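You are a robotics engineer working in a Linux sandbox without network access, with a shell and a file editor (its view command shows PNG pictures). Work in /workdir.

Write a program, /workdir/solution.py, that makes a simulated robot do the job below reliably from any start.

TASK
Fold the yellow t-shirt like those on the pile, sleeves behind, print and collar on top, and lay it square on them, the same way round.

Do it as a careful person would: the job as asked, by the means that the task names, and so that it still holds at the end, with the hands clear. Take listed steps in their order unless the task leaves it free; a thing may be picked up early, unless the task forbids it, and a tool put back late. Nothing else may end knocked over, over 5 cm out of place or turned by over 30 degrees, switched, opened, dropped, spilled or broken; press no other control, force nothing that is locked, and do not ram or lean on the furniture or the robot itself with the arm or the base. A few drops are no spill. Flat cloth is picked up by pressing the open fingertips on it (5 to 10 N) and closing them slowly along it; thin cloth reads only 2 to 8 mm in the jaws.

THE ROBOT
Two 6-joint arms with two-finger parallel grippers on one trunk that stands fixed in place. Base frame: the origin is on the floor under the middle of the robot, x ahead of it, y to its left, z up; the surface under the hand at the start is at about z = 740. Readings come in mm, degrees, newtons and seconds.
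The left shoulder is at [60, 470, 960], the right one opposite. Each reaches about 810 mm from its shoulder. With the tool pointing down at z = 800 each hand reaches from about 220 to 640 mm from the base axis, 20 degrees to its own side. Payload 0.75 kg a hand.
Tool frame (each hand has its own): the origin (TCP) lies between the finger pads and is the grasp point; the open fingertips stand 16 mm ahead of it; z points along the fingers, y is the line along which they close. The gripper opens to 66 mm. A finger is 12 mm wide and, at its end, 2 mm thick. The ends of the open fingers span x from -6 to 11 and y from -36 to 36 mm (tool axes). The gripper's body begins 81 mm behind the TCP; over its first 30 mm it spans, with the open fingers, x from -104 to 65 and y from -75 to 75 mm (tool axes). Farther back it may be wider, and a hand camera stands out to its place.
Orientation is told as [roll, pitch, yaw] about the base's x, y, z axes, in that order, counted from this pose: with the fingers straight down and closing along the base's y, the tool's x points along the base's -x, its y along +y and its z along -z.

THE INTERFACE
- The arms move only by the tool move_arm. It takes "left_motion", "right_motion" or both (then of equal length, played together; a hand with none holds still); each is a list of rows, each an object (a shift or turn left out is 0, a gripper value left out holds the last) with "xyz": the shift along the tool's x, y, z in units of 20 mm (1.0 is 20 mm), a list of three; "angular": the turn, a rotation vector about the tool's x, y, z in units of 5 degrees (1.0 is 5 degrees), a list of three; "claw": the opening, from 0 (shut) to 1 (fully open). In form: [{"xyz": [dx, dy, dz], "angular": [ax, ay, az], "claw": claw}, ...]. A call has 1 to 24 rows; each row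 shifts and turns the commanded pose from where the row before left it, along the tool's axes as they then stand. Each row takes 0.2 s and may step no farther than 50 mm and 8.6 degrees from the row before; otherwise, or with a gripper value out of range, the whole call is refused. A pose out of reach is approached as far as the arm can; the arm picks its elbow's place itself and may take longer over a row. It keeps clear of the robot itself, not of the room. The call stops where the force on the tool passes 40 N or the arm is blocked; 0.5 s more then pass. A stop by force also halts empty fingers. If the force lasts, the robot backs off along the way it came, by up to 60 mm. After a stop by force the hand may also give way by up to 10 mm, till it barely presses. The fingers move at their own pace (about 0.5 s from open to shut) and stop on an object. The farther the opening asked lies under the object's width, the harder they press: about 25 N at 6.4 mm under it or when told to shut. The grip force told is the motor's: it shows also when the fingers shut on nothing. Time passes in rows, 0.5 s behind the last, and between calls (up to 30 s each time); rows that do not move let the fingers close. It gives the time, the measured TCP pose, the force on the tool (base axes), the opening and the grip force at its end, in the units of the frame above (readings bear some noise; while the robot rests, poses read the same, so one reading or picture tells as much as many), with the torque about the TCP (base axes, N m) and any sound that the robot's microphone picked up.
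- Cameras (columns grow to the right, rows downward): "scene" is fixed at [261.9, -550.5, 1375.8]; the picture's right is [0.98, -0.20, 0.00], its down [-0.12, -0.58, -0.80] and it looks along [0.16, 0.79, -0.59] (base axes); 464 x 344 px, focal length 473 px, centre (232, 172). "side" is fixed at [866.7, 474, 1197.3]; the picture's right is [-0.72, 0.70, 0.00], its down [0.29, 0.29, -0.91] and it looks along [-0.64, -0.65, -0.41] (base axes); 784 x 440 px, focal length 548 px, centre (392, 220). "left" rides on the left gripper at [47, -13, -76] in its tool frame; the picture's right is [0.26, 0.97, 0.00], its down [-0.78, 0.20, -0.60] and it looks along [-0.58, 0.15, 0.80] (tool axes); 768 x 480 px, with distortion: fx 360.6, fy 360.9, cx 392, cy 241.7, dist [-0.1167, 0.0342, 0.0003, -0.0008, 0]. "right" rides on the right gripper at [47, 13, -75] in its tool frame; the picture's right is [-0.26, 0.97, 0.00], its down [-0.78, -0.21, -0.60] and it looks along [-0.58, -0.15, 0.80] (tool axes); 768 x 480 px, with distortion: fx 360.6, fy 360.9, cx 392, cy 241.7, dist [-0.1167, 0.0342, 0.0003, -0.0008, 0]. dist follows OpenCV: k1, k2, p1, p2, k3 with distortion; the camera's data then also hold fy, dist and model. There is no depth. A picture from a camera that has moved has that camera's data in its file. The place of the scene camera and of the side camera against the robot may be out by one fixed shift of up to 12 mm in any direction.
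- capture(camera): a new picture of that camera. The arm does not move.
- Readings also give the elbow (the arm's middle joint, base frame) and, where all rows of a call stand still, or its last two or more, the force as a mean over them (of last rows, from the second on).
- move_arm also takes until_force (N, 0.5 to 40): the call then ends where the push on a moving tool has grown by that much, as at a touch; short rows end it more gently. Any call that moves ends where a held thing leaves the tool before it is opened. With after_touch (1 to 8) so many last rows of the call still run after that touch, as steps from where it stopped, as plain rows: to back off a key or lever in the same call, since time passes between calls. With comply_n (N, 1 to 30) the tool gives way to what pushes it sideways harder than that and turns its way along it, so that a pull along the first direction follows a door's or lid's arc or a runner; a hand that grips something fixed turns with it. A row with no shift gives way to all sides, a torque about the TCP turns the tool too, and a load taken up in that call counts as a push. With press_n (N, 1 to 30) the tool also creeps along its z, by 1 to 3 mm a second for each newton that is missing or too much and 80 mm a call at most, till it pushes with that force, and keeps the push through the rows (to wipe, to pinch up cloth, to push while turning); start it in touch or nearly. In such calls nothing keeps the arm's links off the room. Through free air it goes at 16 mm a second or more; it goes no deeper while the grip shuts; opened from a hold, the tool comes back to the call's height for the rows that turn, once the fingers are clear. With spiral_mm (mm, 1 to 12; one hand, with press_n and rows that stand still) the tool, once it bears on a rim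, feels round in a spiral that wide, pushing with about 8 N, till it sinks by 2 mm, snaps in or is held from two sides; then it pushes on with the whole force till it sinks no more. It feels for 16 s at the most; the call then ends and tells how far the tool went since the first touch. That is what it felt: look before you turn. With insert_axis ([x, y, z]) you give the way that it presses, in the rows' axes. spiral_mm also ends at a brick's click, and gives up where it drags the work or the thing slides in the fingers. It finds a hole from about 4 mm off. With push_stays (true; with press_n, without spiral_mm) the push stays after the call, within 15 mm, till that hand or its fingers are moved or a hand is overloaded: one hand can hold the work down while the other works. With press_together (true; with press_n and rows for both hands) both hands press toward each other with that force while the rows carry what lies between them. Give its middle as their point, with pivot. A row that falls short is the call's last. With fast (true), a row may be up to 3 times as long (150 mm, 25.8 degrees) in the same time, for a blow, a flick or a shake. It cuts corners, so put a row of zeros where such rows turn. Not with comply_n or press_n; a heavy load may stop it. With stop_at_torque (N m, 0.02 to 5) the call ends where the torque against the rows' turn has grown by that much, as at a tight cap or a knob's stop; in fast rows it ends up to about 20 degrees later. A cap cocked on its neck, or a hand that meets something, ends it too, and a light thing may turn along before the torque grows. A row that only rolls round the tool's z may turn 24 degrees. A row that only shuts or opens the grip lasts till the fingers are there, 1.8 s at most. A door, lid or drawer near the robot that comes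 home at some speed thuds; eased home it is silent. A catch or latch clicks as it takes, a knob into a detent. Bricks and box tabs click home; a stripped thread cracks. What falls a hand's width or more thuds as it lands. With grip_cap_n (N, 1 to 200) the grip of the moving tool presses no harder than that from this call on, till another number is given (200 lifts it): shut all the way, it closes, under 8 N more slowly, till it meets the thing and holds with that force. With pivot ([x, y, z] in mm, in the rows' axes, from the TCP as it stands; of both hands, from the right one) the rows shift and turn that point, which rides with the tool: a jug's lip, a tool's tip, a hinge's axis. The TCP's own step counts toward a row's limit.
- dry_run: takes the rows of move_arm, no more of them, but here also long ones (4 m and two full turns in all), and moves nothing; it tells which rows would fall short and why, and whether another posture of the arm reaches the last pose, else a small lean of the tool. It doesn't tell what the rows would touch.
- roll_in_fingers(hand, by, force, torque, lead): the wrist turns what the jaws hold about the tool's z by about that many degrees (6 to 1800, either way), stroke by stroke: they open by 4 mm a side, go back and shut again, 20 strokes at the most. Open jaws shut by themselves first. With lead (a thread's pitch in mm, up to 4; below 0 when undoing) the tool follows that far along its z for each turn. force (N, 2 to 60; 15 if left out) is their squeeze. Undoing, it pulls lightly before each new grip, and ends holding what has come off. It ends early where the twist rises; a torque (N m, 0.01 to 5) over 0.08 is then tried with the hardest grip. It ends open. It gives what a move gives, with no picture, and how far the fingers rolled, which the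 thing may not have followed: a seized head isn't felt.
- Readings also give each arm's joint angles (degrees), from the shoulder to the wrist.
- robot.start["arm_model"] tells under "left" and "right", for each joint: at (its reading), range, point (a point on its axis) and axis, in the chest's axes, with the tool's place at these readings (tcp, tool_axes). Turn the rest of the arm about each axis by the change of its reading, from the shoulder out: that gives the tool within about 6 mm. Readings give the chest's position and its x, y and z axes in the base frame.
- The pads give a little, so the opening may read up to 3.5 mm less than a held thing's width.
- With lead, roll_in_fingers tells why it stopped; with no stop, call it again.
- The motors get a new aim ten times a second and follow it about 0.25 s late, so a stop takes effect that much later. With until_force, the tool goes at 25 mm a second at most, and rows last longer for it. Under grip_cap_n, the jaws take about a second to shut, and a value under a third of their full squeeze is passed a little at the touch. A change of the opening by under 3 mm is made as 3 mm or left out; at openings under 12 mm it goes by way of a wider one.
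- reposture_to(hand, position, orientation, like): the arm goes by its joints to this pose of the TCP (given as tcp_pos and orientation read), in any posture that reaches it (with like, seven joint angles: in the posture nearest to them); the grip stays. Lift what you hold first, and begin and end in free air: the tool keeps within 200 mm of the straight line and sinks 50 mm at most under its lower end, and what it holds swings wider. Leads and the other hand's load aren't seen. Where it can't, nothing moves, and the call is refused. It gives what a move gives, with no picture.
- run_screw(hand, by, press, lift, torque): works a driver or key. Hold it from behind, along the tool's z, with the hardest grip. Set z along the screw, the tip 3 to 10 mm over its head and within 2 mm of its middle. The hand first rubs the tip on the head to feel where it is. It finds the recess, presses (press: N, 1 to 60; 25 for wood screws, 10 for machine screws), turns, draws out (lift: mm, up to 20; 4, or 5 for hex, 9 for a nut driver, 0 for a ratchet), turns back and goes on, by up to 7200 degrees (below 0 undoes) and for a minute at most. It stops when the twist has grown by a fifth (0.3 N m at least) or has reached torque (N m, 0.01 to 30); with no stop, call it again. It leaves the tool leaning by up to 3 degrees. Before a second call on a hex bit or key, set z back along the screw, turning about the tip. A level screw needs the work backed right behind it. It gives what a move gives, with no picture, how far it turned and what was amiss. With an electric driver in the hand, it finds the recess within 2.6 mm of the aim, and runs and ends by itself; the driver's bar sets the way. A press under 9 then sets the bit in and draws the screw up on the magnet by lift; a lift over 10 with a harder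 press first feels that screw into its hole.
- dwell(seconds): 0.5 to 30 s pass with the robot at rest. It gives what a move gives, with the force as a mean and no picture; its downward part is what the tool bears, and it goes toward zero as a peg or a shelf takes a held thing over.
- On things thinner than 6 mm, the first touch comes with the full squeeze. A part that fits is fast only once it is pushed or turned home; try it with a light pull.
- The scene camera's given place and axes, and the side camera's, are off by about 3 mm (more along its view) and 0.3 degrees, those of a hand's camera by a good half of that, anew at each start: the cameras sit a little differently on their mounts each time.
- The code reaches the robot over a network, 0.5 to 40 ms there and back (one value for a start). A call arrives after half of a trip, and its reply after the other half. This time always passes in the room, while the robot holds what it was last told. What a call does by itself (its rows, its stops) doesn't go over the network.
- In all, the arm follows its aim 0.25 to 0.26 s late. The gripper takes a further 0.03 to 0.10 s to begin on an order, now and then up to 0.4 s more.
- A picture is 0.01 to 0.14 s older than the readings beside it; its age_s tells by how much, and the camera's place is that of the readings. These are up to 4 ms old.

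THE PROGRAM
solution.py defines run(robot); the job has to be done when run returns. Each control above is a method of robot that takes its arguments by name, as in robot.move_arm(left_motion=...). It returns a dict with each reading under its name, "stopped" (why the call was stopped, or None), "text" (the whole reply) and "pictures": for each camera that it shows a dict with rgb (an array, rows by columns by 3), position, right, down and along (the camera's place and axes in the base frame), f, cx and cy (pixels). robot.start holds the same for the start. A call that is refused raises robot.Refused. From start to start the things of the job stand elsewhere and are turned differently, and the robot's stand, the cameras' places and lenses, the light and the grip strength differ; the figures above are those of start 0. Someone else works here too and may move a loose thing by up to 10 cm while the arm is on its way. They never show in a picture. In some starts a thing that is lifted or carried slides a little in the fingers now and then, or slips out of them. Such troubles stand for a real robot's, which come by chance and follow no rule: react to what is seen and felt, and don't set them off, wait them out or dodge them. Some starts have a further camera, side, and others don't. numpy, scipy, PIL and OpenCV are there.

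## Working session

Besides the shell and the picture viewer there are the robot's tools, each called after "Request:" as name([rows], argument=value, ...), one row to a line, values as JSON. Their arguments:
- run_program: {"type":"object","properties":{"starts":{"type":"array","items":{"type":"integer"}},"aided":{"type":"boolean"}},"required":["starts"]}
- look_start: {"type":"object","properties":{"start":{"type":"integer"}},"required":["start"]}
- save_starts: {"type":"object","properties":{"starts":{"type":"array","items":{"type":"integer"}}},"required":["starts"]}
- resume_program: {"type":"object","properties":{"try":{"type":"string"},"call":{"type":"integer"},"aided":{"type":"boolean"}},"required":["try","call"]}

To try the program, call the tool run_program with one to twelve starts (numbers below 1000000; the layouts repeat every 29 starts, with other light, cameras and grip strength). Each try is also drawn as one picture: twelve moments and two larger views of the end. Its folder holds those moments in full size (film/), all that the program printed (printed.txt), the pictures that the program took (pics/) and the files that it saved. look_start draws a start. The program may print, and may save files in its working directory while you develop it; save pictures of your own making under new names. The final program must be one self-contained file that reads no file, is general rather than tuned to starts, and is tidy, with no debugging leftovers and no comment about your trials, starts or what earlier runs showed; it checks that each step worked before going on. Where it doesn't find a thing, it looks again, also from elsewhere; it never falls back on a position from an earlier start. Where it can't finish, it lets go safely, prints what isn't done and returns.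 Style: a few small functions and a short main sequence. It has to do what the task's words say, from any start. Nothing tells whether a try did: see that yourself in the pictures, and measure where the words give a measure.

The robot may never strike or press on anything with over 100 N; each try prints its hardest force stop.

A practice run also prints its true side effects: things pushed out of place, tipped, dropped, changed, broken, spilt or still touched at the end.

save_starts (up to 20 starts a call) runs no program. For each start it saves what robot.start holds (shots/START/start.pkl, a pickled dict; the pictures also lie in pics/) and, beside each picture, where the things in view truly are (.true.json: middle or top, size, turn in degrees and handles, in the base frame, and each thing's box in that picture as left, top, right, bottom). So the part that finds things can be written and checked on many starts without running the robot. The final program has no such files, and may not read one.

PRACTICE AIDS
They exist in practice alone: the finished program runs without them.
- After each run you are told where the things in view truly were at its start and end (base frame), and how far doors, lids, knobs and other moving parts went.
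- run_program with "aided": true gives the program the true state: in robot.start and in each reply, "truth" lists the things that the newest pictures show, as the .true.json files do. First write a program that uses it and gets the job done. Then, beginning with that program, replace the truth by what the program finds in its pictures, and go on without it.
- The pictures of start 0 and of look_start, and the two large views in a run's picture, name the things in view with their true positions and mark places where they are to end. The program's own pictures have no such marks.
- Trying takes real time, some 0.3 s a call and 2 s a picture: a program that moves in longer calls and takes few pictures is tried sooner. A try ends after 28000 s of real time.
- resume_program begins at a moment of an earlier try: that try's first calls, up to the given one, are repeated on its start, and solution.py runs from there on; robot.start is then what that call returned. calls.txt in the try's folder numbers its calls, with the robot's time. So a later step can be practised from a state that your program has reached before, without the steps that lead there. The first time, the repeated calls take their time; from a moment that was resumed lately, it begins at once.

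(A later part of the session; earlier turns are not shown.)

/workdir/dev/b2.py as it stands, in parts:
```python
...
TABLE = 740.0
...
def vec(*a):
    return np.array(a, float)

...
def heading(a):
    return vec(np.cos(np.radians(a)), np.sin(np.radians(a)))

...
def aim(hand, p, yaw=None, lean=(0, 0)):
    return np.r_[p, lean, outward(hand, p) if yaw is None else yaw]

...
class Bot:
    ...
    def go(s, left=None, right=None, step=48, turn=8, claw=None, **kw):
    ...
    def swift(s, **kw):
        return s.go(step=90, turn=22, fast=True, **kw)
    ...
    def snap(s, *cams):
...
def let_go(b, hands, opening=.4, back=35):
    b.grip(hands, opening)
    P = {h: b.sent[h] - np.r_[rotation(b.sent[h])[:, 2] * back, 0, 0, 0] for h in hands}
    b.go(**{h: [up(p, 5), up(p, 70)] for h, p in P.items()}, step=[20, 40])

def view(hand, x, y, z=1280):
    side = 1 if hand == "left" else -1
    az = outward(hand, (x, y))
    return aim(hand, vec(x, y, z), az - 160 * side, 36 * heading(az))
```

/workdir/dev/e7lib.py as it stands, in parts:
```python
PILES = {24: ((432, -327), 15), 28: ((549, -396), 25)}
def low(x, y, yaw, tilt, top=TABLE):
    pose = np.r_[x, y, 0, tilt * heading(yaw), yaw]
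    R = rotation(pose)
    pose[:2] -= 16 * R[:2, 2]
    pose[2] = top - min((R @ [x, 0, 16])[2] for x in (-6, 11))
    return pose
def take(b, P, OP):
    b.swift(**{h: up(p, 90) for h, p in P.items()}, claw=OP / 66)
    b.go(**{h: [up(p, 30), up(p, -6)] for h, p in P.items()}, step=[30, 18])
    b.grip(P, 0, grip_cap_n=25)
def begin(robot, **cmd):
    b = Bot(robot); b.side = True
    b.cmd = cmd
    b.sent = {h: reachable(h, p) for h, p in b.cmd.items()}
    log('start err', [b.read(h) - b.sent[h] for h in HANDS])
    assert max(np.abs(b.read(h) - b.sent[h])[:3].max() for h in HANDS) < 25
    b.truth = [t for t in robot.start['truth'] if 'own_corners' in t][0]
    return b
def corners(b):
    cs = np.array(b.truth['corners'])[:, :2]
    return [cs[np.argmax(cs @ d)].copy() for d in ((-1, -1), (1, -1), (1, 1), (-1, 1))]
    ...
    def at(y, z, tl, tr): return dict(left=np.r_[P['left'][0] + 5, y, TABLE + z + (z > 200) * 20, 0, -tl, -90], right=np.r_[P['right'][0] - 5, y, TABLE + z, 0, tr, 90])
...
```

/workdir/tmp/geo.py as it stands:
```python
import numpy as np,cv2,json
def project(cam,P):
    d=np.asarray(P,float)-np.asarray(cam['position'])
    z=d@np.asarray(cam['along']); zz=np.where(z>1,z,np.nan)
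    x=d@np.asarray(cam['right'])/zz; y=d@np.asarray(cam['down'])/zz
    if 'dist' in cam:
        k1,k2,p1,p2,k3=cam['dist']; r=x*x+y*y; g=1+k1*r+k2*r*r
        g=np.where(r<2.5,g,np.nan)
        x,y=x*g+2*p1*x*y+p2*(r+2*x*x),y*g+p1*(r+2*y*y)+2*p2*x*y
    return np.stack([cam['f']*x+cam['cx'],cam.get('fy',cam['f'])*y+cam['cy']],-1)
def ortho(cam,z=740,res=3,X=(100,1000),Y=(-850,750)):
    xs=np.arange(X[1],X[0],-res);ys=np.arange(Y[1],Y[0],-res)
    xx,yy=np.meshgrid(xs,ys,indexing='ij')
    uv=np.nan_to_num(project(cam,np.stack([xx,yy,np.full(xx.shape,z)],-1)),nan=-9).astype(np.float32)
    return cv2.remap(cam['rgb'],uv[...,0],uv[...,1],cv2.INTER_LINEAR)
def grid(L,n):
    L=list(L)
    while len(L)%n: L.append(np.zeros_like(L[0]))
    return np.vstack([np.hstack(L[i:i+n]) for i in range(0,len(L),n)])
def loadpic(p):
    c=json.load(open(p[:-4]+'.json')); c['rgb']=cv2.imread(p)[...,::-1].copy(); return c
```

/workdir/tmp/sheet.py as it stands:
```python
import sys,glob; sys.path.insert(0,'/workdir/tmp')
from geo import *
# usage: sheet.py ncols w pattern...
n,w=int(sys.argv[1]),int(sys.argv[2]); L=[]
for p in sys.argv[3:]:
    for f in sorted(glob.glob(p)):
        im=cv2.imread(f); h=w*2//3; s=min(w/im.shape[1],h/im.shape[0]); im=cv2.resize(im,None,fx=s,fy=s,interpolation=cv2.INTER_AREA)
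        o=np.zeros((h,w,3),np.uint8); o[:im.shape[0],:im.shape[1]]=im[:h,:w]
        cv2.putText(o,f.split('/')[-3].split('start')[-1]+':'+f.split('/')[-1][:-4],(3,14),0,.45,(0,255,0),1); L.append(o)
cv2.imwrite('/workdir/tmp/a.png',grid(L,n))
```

```bash
cd /workdir; grep -v "capture\] ('left\|capture\] ('right" runs/013_start24/log.txt | cut -c1-250 | grep -v "^\[move_arm.*None \[\]$"; python tmp/sheet.py 4 480 'runs/013_start24/pics/1*side.png' 'runs/013_start24/pics/1*left.png' 'runs/013_start24/pics/1*right.png'
```

```text
start err [array([-4. , -1.2, -3.3, -0.8,  0.5,  0. ]), array([-5.5,  0.5,  5.7, -0.3,  0.5,  0. ])]
    left 7 cmd [513. -49. 849.   0. -44. -90.] err [ -5.  -2. -10.  -1.   1.  -0.] F [-12.2, 10.6, 1.1] w 43.8 0.0
    right 7 cmd [335. -53. 849.   0.  35.  90.] err [-3.  1. 11.  0.  1.  1.] F [0.7, -0.2, 3.5] w 43.8 0.0
    left 6 cmd [513. -49. 753.   7. -48. -90.] err [ 1. -2.  9. -0. -1.  1.] F [4.4, -3.6, 7.4] w 44.0 0.6
    right 6 cmd [335. -53. 753.   0.  35.  90.] err [-3.  1. 12. -0.  1.  1.] F [-1.7, -3.1, 4.5] w 43.8 0.1
    left 1 cmd [513. -49. 753.   7. -48. -90.] err [-3. -4.  7. -0. -0. -1.] F [0.0, -1.6, 5.8] w 3.5 27.5
    right 1 cmd [335. -53. 753.   0.  35.  90.] err [-2.  1. 11. -0.  1.  1.] F [-3.1, -3.7, 3.5] w 2.0 33.3
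    left 9 cmd [ 518.  -45. 1055.   14.  -50.  -90.] err [ -2.  -1. -27.  -2.   3.   0.] F [-1.3, 1.3, -3.8] w 3.5 27.3
    right 9 cmd [ 330.  -45. 1035.    0.   10.   90.] err [-4. -4.  6.  0.  0.  0.] F [-5.7, -8.5, -4.4] w 1.8 32.9
[capture] ('scene', 'side') {'centre': [426.0, 61.0, 827.0], 'corners': [[318.0, 216.0, 745.0], [326.0, -63.0, 1023.0], [526.0, -64.0, 1007.0], [506.0, 227.0, 741.0]], 'top_z': 1032.0, 'own_corners': [[519.0, -57.0, 1014.0], [386.0, -56.0, 1022.0], [
yc 190
    left 13 cmd [518. 190. 780.   0. -45. -90.] err [-4. -4.  3. -0.  1. -0.] F [1.8, -0.6, 2.5] w 3.5 27.6
    right 13 cmd [330. 190. 780.   0.  45.  90.] err [-4. -4.  6. -0. -0.  0.] F [-6.4, -12.7, 3.1] w 1.8 33.1
[capture] ('scene', 'side') {'centre': [425.0, 119.0, 753.0], 'corners': [[318.0, 225.0, 743.0], [316.0, 18.0, 746.0], [530.0, 22.0, 771.0], [506.0, 235.0, 741.0]], 'top_z': 786.0, 'own_corners': [[515.0, 177.0, 764.0], [381.0, 189.0, 780.0], [482.0,
    left 1 cmd [518. 190. 780.   0. -45. -90.] err [-6. -3.  0. -1.  1. -0.] F [-5.1, 0.6, 2.8] w 26.5 0.0
    right 1 cmd [330. 190. 780.   0.  45.  90.] err [-3. -4.  5. -0. -0.  0.] F [-6.7, -12.8, 2.3] w 26.8 0.0
    left 4 cmd [518. 215. 875.   0. -45. -90.] err [ -9.   0. -15.  -2.   1.   0.] F [0.1, 0.2, -3.0] w 26.5 0.1
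    right 4 cmd [330. 165. 875.   0.  45.  90.] err [-13.  -2. -13.  -1.  -2.   1.] F [-0.5, -1.0, -4.1] w 26.8 0.0
    left 6 cmd [ 450.  170. 1280.   32.  -25. -198.] err [-3.  1. -4. -1.  0.  0.] F [-6.9, 4.9, -8.9] w 65.5 0.0
    right 6 cmd [ 430. -200. 1240.   29.   21.  196.] err [-4.  3. -4. -1.  0. -0.] F [-1.3, -1.4, -3.2] w 65.8 0.0
[capture] ('scene', 'side', 'left', 'right') {'centre': [425.0, 118.0, 753.0], 'corners': [[316.0, 225.0, 744.0], [317.0, 17.0, 745.0], [531.0, 19.0, 767.0], [506.0, 235.0, 741.0]], 'top_z': 789.0, 'own_corners': [[500.0, 190.0, 773.0], [381.0, 209.0
    left 6 cmd [514.  40. 849.   0. -36. -90.] err [-10.   4.  -5.  -1.   1.  -1.] F [-9.0, 6.4, 0.5] w 44.5 0.2
    right 6 cmd [334.  30. 849.   0.  25.  90.] err [-8.  0.  5. -0. -0.  1.] F [-4.3, -8.8, 1.9] w 44.0 0.1
    left 6 cmd [514.  40. 753.   0. -36. -90.] err [-4. -1. 10. -0. -0.  0.] F [-8.8, 7.3, 11.9] w 44.0 1.3
    right 6 cmd [334.  30. 753.   0.  25.  90.] err [-4.  6. 16.  0.  1.  1.] F [-0.9, -0.5, 5.8] w 44.0 0.0
    left 1 cmd [514.  40. 753.   0. -36. -90.] err [-6. -4. 10. -0. -0. -1.] F [-2.4, 1.3, 8.9] w 6.5 23.9
    right 1 cmd [334.  30. 753.   0.  25.  90.] err [ 0.  3. 13.  1.  1.  1.] F [1.4, 1.6, 3.2] w 2.0 32.6
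    left 23 cmd [ 530.   95. 1037.   21.   -6.    0.] err [-5. -3. -9. -1.  0. -1.] F [6.3, -6.1, 3.1] w 5.5 31.6
    right 23 cmd [ 530.  -95. 1025.   20.    5.  180.] err [-7.  4.  3. -1.  0.  0.] F [-2.5, -1.6, -1.4] w 2.0 33.0
[capture] ('scene', 'side') {'centre': [513.0, 18.0, 922.0], 'corners': [[445.0, 141.0, 908.0], [536.0, -139.0, 793.0], [555.0, -132.0, 801.0], [505.0, 155.0, 849.0]], 'top_z': 1046.0, 'own_corners': [[475.0, 142.0, 894.0], [462.0, -18.0, 829.0], [53
    left 12 cmd [310.  95. 775.  35.   0.   0.] err [-1. -1.  6.  0. -0. -0.] F [2.3, -2.4, 5.6] w 5.5 31.0
    right 12 cmd [310. -95. 775.  20.   0. 180.] err [-2.  4. 13.  0.  1.  0.] F [-0.3, 2.6, 2.3] w 2.0 33.0
[capture] ('scene', 'side') {'centre': [377.0, 24.0, 755.0], 'corners': [[254.0, 104.0, 758.0], [299.0, -86.0, 770.0], [521.0, -125.0, 752.0], [481.0, 147.0, 742.0]], 'top_z': 790.0, 'own_corners': [[364.0, 141.0, 742.0], [422.0, 7.0, 742.0], [502.0,
    left 1 cmd [310.  95. 775.  35.   0.   0.] err [-1. -2.  5.  0. -1. -0.] F [-0.1, -3.2, 0.5] w 26.5 0.1
    right 1 cmd [310. -95. 775.  20.   0. 180.] err [-1.  3. 12.  1.  1.  0.] F [0.4, 0.3, 2.3] w 27.0 0.0
    left 4 cmd [290.  95. 874.  35.   0.   0.] err [ -3.   8. -10.  -0.   2.  -0.] F [0.1, 0.3, -3.8] w 26.5 0.2
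    right 4 cmd [298. -95. 878.  20.   0. 180.] err [-5. -6. -2. -0. -1.  0.] F [-0.8, -0.7, -3.7] w 27.0 0.1
    left 9 cmd [ 450.  170. 1280.   32.  -25. -198.] err [-4. -2. -4. -1.  1.  0.] F [-8.1, 5.2, -8.7] w 66.0 0.0
    right 9 cmd [ 430. -200. 1240.   29.   21.  196.] err [-5. -3.  3. -1.  1.  0.] F [-7.5, -4.2, -7.6] w 66.0 0.1
[capture] ('scene', 'side', 'left', 'right') {'centre': [376.0, 24.0, 757.0], 'corners': [[244.0, 96.0, 772.0], [299.0, -86.0, 749.0], [521.0, -125.0, 751.0], [481.0, 147.0, 742.0]], 'top_z': 805.0, 'own_corners': [[363.0, 141.0, 742.0], [422.0, 7.0,
    right 6 cmd [ 472. -477.  861.   -5.   19.  105.] err [-8.  9.  3. -0.  2.  1.] F [-6.8, 0.5, -0.6] w 66.0 0.1
    right 11 cmd [ 449. -390.  771.   -5.   19.  105.] err [ 1. -2.  3. -0.  1. -0.] F [6.6, -2.9, -0.2] w 66.0 0.0
[capture] ('scene', 'side', 'right') {'centre': [376.0, 24.0, 757.0], 'corners': [[244.0, 96.0, 772.0], [299.0, -86.0, 749.0], [521.0, -125.0, 751.0], [481.0, 147.0, 742.0]], 'top_z': 805.0, 'own_corners': [[363.0, 141.0, 742.0], [422.0, 7.0, 742.0],
{'name': 'folded yellow t-shirt', 'centre': [418.0, -282.0, 771.0], 'size': [215.0, 244.0, 21.0], 'yaw': -73.0, 'tilt': 0, 'foot_top_z': [761.0, 781.0]}
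    right 5 cmd [ 472. -477.  871.   -5.   19.  105.] err [-6.  8. -7. -2.  2.  1.] F [-0.7, 0.8, -2.9] w 66.0 0.0
    right 5 cmd [ 430. -330. 1240.   34.   13.  181.] err [-4. -9. -1. -1.  1. -1.] F [-0.2, -0.9, -3.8] w 66.0 0.3
{'name': 'folded yellow t-shirt', 'centre': [418.0, -282.0, 771.0], 'size': [215.0, 244.0, 21.0], 'yaw': -73.0, 'tilt': 0, 'foot_top_z': [761.0, 781.0]}
```

View /workdir/tmp/a.png

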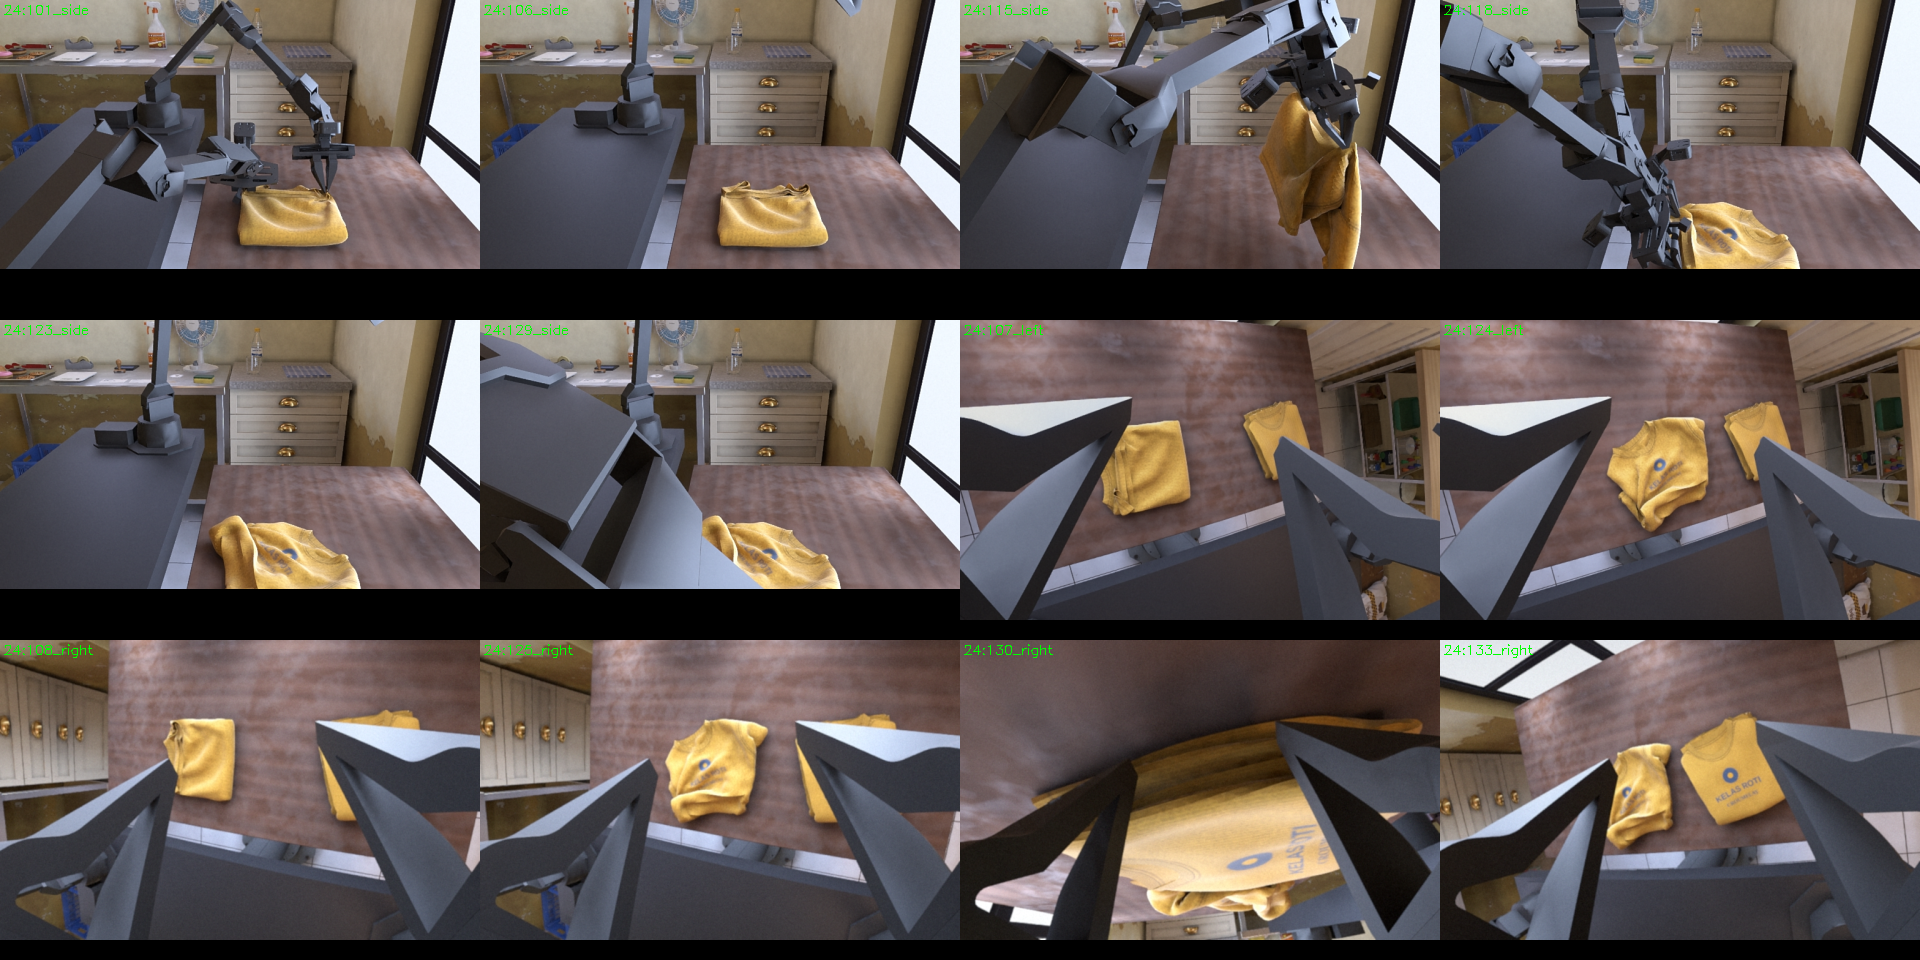

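```bash
cd /workdir && sed -n 77,100p runs/013_start24/calls.txt | tr '\n' ';'; grep "t=" runs/013_start24/log.txt | cut -c1-40 | head -9
cat > dev/e8.py <<'E'

def run(robot):
    b = begin(robot, left=view('left', 450, 170), right=view('right', 430, -200, 1240))
    see = lambda: b.snap('scene', 'side')
    N, F, _, _ = corners(b)
    m = (N + F) / 2
    pc, pa = PILES[24]; pc = vec(*pc); a = heading(pa)
    P = dict(right=low(m[0], m[1] + 16, 0, 14))
    take(b, P, 50)
    R = lambda xy, z, yaw, lean=(0, 0): aim('right', np.r_[xy, z], yaw, lean)
    b.go(right=[R(m + (0, 50), 860, 0, (5, 0)), R(m + (0, 110), 1000, 0), R(m + (20, 60), 1040, 10)], step=35)
    see()
    end = pc - a * 112
    b.go(right=R(end + a * 250, 1050, pa + 90), step=35)
    see(); b.snap('left')
    b.go(right=[R(end + a * 235, 1010, pa + 90), R(end + a * 60, 870, pa + 90, 15 * a), R(end, 812, pa + 90, 20 * a)], step=30)
    see()
    let_go(b, ['right'], .5)
    b.swift(right=view('right', pc[0], pc[1] - 20, 1200), claw=1)
    see(); b.snap('right')
E
cat dev/b2.py dev/e7lib.py dev/e8.py > solution.py
```

```text
77 88.3 s move_arm;78 90.0 s move_arm;79 91.9 s move_arm;80 94.5 s move_arm;81 94.5 s capture;82 94.5 s capture;83 97.6 s move_arm;84 97.7 s capture;85 97.7 s capture;86 98.6 s move_arm;87 99.9 s move_arm;88 101.7 s move_arm;89 101.7 s capture;90 101.7 s capture;91 101.7 s capture;92 101.7 s capture;93 103.7 s move_arm;94 105.9 s move_arm;95 108.0 s move_arm;96 113.2 s move_arm;97 113.2 s capture;98 113.2 s capture;99 116.3 s move_arm;100 116.3 s capture;[move_arm real 4.5 t=88.3] stop=None []
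[move_arm real 12.2 t=90.0] stop=None []
[move_arm real 24.5 t=91.9] stop=None []
[move_arm real 34.5 t=94.5] stop=None []
[move_arm real 41.6 t=97.6] stop=None []
[move_arm real 12.6 t=98.6] stop=None []
[move_arm real 15.8 t=99.9] stop=None []
[move_arm real 5.4 t=101.7] stop=None []
[move_arm real 3.3 t=103.7] stop=None []
```

```bash
which gcc g++ cc clang tcc; python -c "import numba" ; python -m pip list 2>/dev/null | head -40
```

```text
which: no gcc in (/usr/local/sbin:/usr/local/bin:/usr/sbin:/usr/bin:/sbin:/bin)
which: no g++ in (/usr/local/sbin:/usr/local/bin:/usr/sbin:/usr/bin:/sbin:/bin)
which: no cc in (/usr/local/sbin:/usr/local/bin:/usr/sbin:/usr/bin:/sbin:/bin)
which: no clang in (/usr/local/sbin:/usr/local/bin:/usr/sbin:/usr/bin:/sbin:/bin)
which: no tcc in (/usr/local/sbin:/usr/local/bin:/usr/sbin:/usr/bin:/sbin:/bin)
Traceback (most recent call last):
  File "<string>", line 1, in <module>
    import numba
ModuleNotFoundError: No module named 'numba'
```

Request:
resume_program(try="013_start24", call=92, aided=true)

```text
start 24: the program ran to its end; ended at 121 s after 19 calls; force stops 0; side effects: none; picture: runs/014_start24/film.png
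truly, at the start (base frame, mm): yellow t-shirt middle [466.0, 291.0, 777.0], its own corners (two of the hem, then the upper outer ends) [[439.0, 329.0, 741.0], [477.0, 296.0, 742.0], [448.0, 187.0, 741.0], [444.0, 255.0, 741.0]], the middle of its top edge [460.0, 258.0, 801.0], 16% lying open; folded yellow t-shirt middle [432.0, -327.0, 771.0], turned -75.0 degrees; folded yellow t-shirt middle [442.0, -314.0, 750.0], turned -77.0 degrees
truly, at the end (base frame, mm): yellow t-shirt middle [421.0, -345.0, 802.0], its own corners (two of the hem, then the upper outer ends) [[502.0, -276.0, 795.0], [519.0, -404.0, 791.0], [466.0, -318.0, 808.0], [420.0, -371.0, 791.0]], the middle of its top edge [484.0, -346.0, 784.0], 23% lying open; folded yellow t-shirt middle [432.0, -327.0, 771.0], turned -75.0 degrees
```

```bash
cd /workdir; cat > tmp/z.py <<'E'
# zoomed crops round the cloth: z.py dir cols pattern...
import sys,glob; sys.path.insert(0,'/workdir/tmp')
from geo import *
d=glob.glob('runs/'+sys.argv[1]+'*')[0]; L=[]
for spec in sys.argv[3:]:
    name,*at=spec.split('@')
    for f in sorted(glob.glob(f'{d}/pics/{name}.png')):
        c=loadpic(f); im=c['rgb']
        if at:
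            p=np.array(eval(at[0]),float); u=project(c,p); r=210*c['f']/((p-c['position'])@c['along'])
            if not np.isfinite(u).all(): continue
            s=200/r; im=cv2.warpAffine(im,np.array([[s,0,200-s*u[0]],[0,s,200-s*u[1]]]),(400,400),flags=cv2.INTER_CUBIC)
        else:
            s=400/im.shape[1]; im=cv2.warpAffine(im,np.array([[s,0,0],[0,s,0.]]),(400,400))
        cv2.putText(im,f.split('/')[-1][:-4],(3,14),0,.45,(0,255,0),1); L.append(im)
cv2.imwrite('tmp/a.png',grid(L,int(sys.argv[2]))[...,::-1])
E
grep -v "capture\] ('left\|capture\] ('right" runs/014_start24/log.txt | cut -c1-210 | grep -v "^\[move_arm.*None \[\]$"; ls runs/014_start24/pics/*.png | tail -14 | xargs -n1 basename | tr '\n' ' '
```

```text
start err [array([-2.8,  1.7, -3.1, -1. ,  0.6,  0.4]), array([-4.3,  2.6, -2.5, -1.4,  0.3,  0. ])]
    right 9 cmd [420.  34. 848.  15.   1.   0.] err [-2.  1.  8. -0.  0.  1.] F [-7.8, -12.5, -1.0] w 48.8 0.1
    right 6 cmd [420.  34. 752.  14.   0.   0.] err [-1.  3. 12. -0.  0.  0.] F [-3.1, -5.8, 3.5] w 48.8 0.0
    right 1 cmd [420.  34. 752.  14.   0.   0.] err [-3.  3. 10.  0.  0.  0.] F [-7.8, -11.5, 3.0] w 4.0 25.2
    right 11 cmd [ 444.   78. 1040.   22.   31.   10.] err [ -3.   0. -14.  -1.  -1.  -0.] F [-0.4, -1.1, -5.2] w 4.0 25.6
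[capture] ('scene', 'side') {'centre': [447.0, 81.0, 921.0], 'corners': [[375.0, 22.0, 985.0], [491.0, 7.0, 989.0], [512.0, 133.0, 831.0], [387.0, 124.0, 814.0]], 'top_z': 1027.0, 'own_corners': [[498.0, 106.0,
    right 13 cmd [ 565. -291. 1050.    5.    2.  105.] err [-1. -1. -8. -2.  0. -0.] F [1.1, 0.1, -2.8] w 3.8 24.5
[capture] ('scene', 'side') {'centre': [571.0, -311.0, 930.0], 'corners': [[508.0, -278.0, 830.0], [527.0, -391.0, 841.0], [615.0, -378.0, 1005.0], [614.0, -214.0, 973.0]], 'top_z': 1046.0, 'own_corners': [[518
    right 13 cmd [ 324. -356.  812.   19.    5.  105.] err [ 1.  3.  8.  0.  1. -0.] F [0.9, 1.1, 1.3] w 3.8 24.9
[capture] ('scene', 'side') {'centre': [421.0, -344.0, 804.0], 'corners': [[348.0, -249.0, 794.0], [347.0, -449.0, 826.0], [521.0, -415.0, 792.0], [516.0, -253.0, 803.0]], 'top_z': 856.0, 'own_corners': [[502.0
    right 1 cmd [ 324. -356.  812.   19.    5.  105.] err [0. 3. 8. 0. 1. 0.] F [1.8, 0.8, 2.2] w 32.8 0.2
    right 4 cmd [ 312. -359.  915.   19.    5.  105.] err [-7.  1. -1. -1.  0. -0.] F [0.7, -0.4, -3.0] w 32.8 0.1
    right 4 cmd [ 432. -347. 1200.   34.   11.  178.] err [-5. -2.  4. -1.  1.  0.] F [-4.3, 0.4, -4.9] w 65.8 0.1
[capture] ('scene', 'side') {'centre': [421.0, -345.0, 802.0], 'corners': [[348.0, -248.0, 791.0], [336.0, -457.0, 800.0], [522.0, -417.0, 790.0], [517.0, -252.0, 803.0]], 'top_z': 851.0, 'own_corners': [[502.0
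110_right.png 117_scene.png 118_side.png 120_scene.png 121_side.png 122_left.png 124_scene.png 125_side.png 129_scene.png 130_side.png 131_right.png 
```

```bash
cd /workdir && python tmp/z.py 014 4 '11[7-8]*@447,81,920' '12[0-2]*@571,-311,930' '12[49]*@430,-330,790' '131*@430,-330,790'
```

```text
(no output)
```

View /workdir/tmp/a.png

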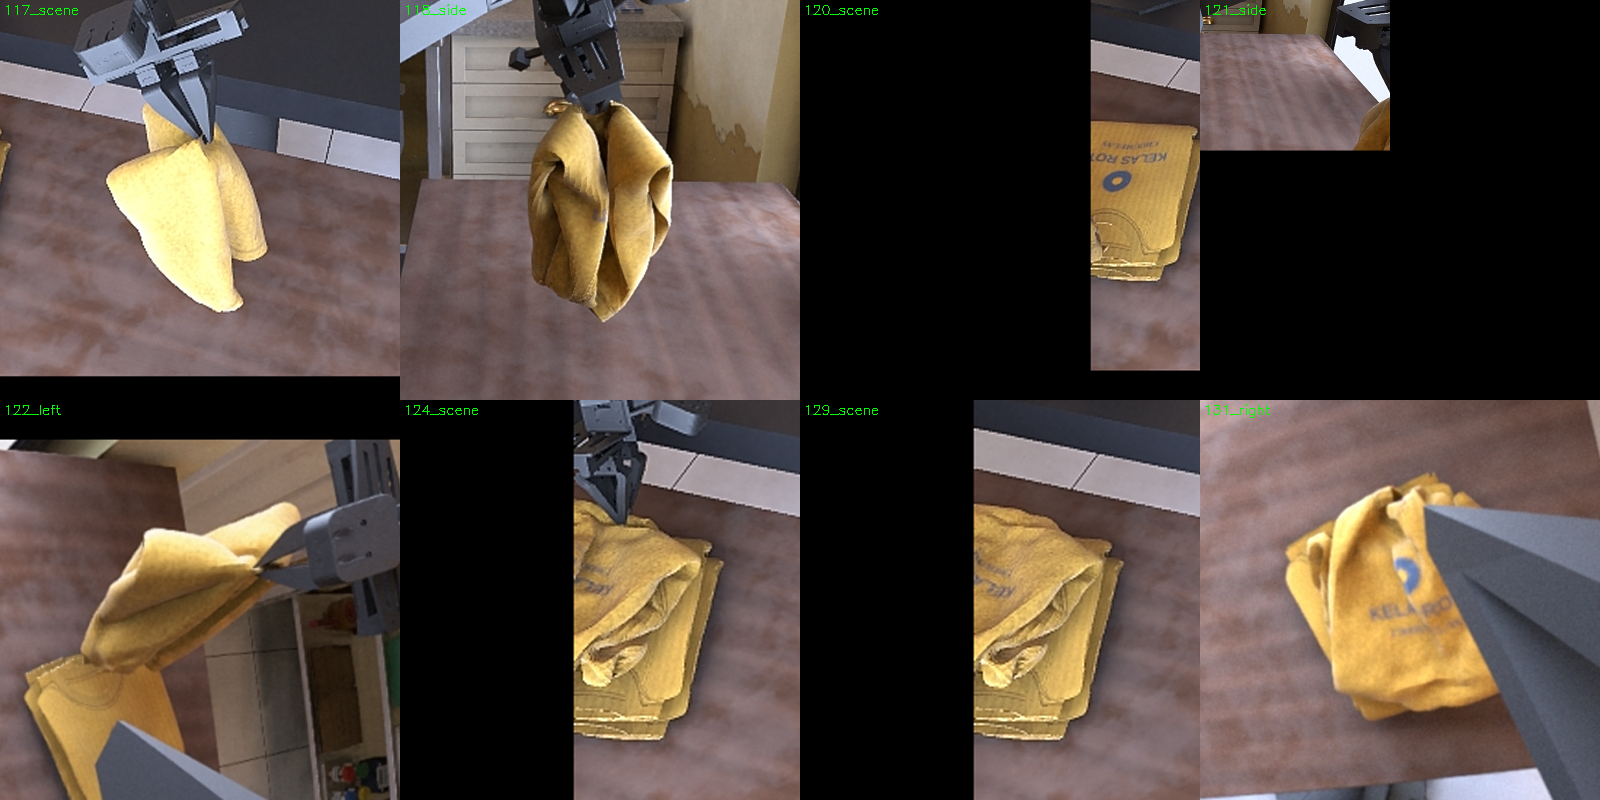

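```bash
cd /workdir && python tmp/z.py 013 4 '09[7-8]*@425,60,850' '10[57]*@425,120,760' '11[45]*@513,18,900' '117*@380,20,760' '124*@380,20,760'
```

```text
(no output)
```

View /workdir/tmp/a.png

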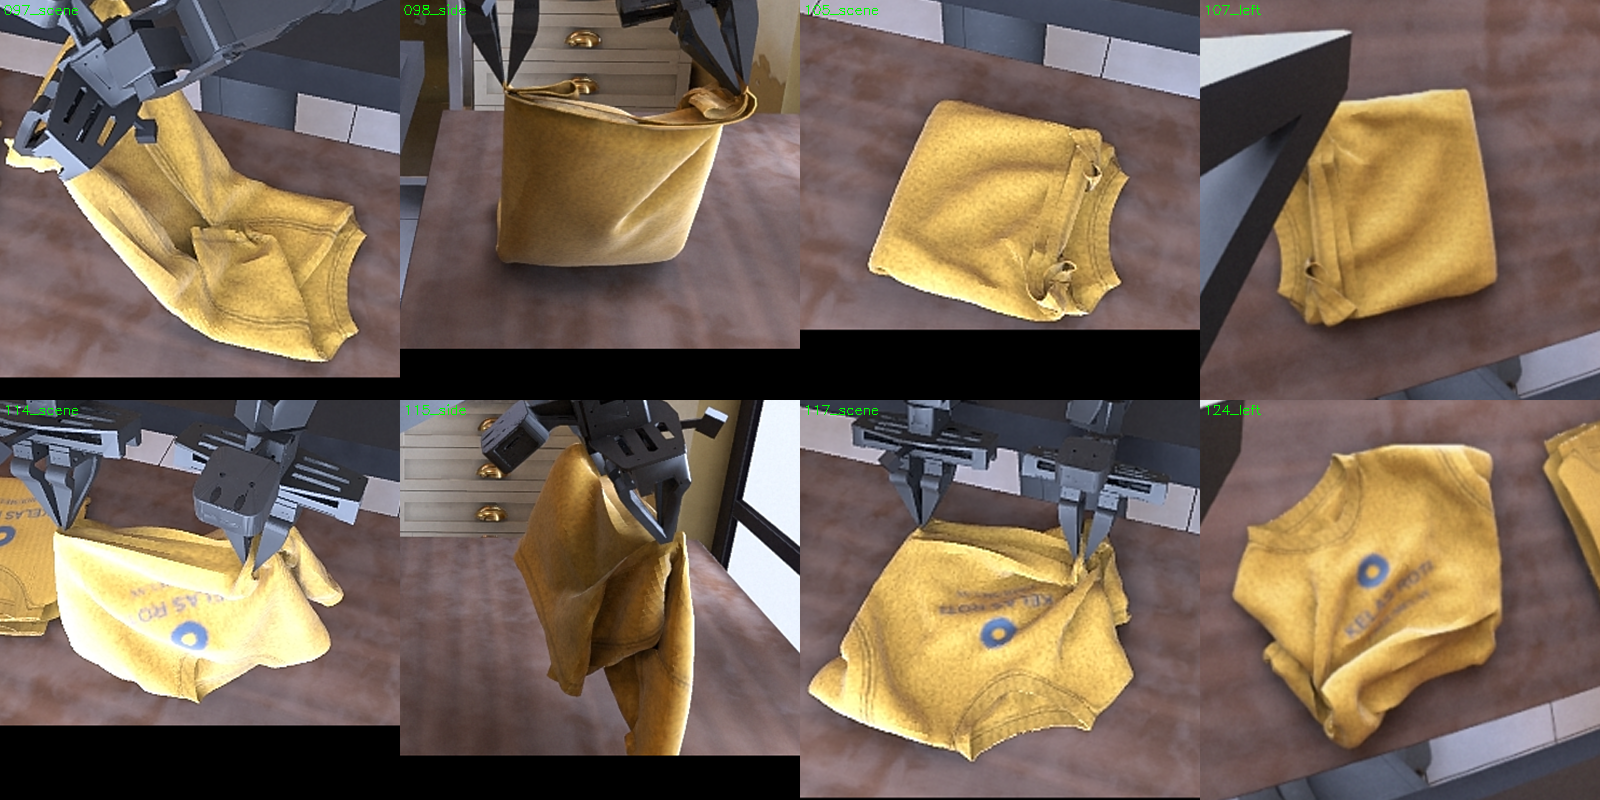

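```bash
cd /workdir && cat > dev/e8.py <<'E'

def run(robot):
    b = begin(robot, left=view('left', 450, 170), right=view('right', 430, -200, 1240))
    see = lambda: b.snap('scene', 'side')
    N, F, _, _ = corners(b)
    m = (N + F) / 2
    P = dict(left=low(m[0], m[1] + 16, -180, 0))
    take(b, P, 50)
    L = lambda y, z, lean=0: aim('left', vec(m[0], m[1] + y, TABLE + z), -180, (0, lean))
    b.go(left=[L(40, 80), L(150, 140, -10)], step=35)
    see(); b.snap('right')
    b.go(left=[L(260, 140, -20)], step=35)
    see(); b.snap('right')
    b.go(left=[L(380, 100, -25), L(450, 40, -25)], step=35)
    see()
    let_go(b, ['left'], .5)
    b.swift(left=view('left', 430, 300, 1200), claw=1)
    see(); b.snap('left')
E
cat dev/b2.py dev/e7lib.py dev/e8.py > solution.py
```

```text
(no output)
```

Request:
resume_program(try="013_start24", call=92, aided=true)

```text
start 24: the program ran to its end; ended at 116 s after 20 calls; force stops 0; side effects: none; picture: runs/015_start24/film.png
truly, at the start (base frame, mm): yellow t-shirt middle [466.0, 291.0, 777.0], its own corners (two of the hem, then the upper outer ends) [[439.0, 329.0, 741.0], [477.0, 296.0, 742.0], [448.0, 187.0, 741.0], [444.0, 255.0, 741.0]], the middle of its top edge [460.0, 258.0, 801.0], 16% lying open; folded yellow t-shirt middle [432.0, -327.0, 771.0], turned -75.0 degrees; folded yellow t-shirt middle [442.0, -314.0, 750.0], turned -77.0 degrees
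truly, at the end (base frame, mm): yellow t-shirt middle [423.0, 251.0, 758.0], its own corners (two of the hem, then the upper outer ends) [[512.0, 239.0, 743.0], [395.0, 235.0, 744.0], [480.0, 202.0, 775.0], [394.0, 236.0, 754.0]], the middle of its top edge [421.0, 234.0, 742.0], 22% lying open
```

```bash
cd /workdir && cat > dev/e8.py <<'E'

def run(robot):
    b = begin(robot, left=view('left', 450, 170), right=view('right', 430, -200, 1240))
    see = lambda: b.snap('scene', 'side')
    N, F, _, _ = corners(b)
    m = (N + F) / 2
    P = dict(right=low(m[0], m[1] + 16, 0, 14))
    take(b, P, 50)
    R = lambda y, z, lean=0: aim('right', vec(m[0], y, TABLE + z), 0, (0, lean))
    b.go(right=[R(-20, 50, 25), R(-170, 105, 35)], step=35)
    see(); b.snap('left')
    b.go(right=[R(-290, 100, 35)], step=35)
    see(); b.snap('left')
    b.go(right=[R(-425, 70, 30)], step=35)
    see()
    let_go(b, ['right'], .5)
    b.swift(right=view('right', 430, -400, 1200), claw=1)
    see(); b.snap('right')
E
cat dev/b2.py dev/e7lib.py dev/e8.py > solution.py
```

```text
(no output)
```

Request:
resume_program(try="013_start24", call=92, aided=true)

```text
start 24: the program ran to its end; ended at 118 s after 20 calls; force stops 0; side effects: none; picture: runs/016_start24/film.png
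truly, at the start (base frame, mm): yellow t-shirt middle [466.0, 291.0, 777.0], its own corners (two of the hem, then the upper outer ends) [[439.0, 329.0, 741.0], [477.0, 296.0, 742.0], [448.0, 187.0, 741.0], [444.0, 255.0, 741.0]], the middle of its top edge [460.0, 258.0, 801.0], 16% lying open; folded yellow t-shirt middle [432.0, -327.0, 771.0], turned -75.0 degrees; folded yellow t-shirt middle [442.0, -314.0, 750.0], turned -77.0 degrees
truly, at the end (base frame, mm): yellow t-shirt middle [396.0, -321.0, 797.0], its own corners (two of the hem, then the upper outer ends) [[426.0, -197.0, 801.0], [341.0, -233.0, 788.0], [431.0, -276.0, 796.0], [367.0, -338.0, 813.0]], the middle of its top edge [357.0, -218.0, 787.0], 22% lying open; folded yellow t-shirt middle [433.0, -331.0, 771.0], turned -74.0 degrees
```

```bash
cd /workdir; ls runs/015_start24/pics/*.png runs/016_start24/pics/*.png | xargs -n1 basename | tr '\n' ' '; python tmp/z.py 015 5 '11[7-9]*@425,180,810' '12[0-2]*@425,250,810' '124*@425,300,790' '12[9]*@425,280,760' '13*left@425,280,760'; cp tmp/a.png tmp/b.png; python tmp/z.py 016 5 '11[79]*@425,-100,790' '12[13]*@425,-230,790' '125*@425,-320,790' '13*scene@425,-320,790' '13*right@425,-320,790'; python -c "
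import cv2,numpy as np
cv2.imwrite('tmp/a.png',np.vstack([cv2.imread('tmp/b.png'),cv2.imread('tmp/a.png')]))"
```

```text
111_right.png 117_scene.png 118_side.png 119_right.png 121_scene.png 122_side.png 123_right.png 125_scene.png 126_side.png 130_scene.png 131_side.png 132_left.png 111_right.png 117_scene.png 118_side.png 119_left.png 121_scene.png 122_side.png 123_left.png 125_scene.png 126_side.png 130_scene.png 131_side.png 132_right.png 
```

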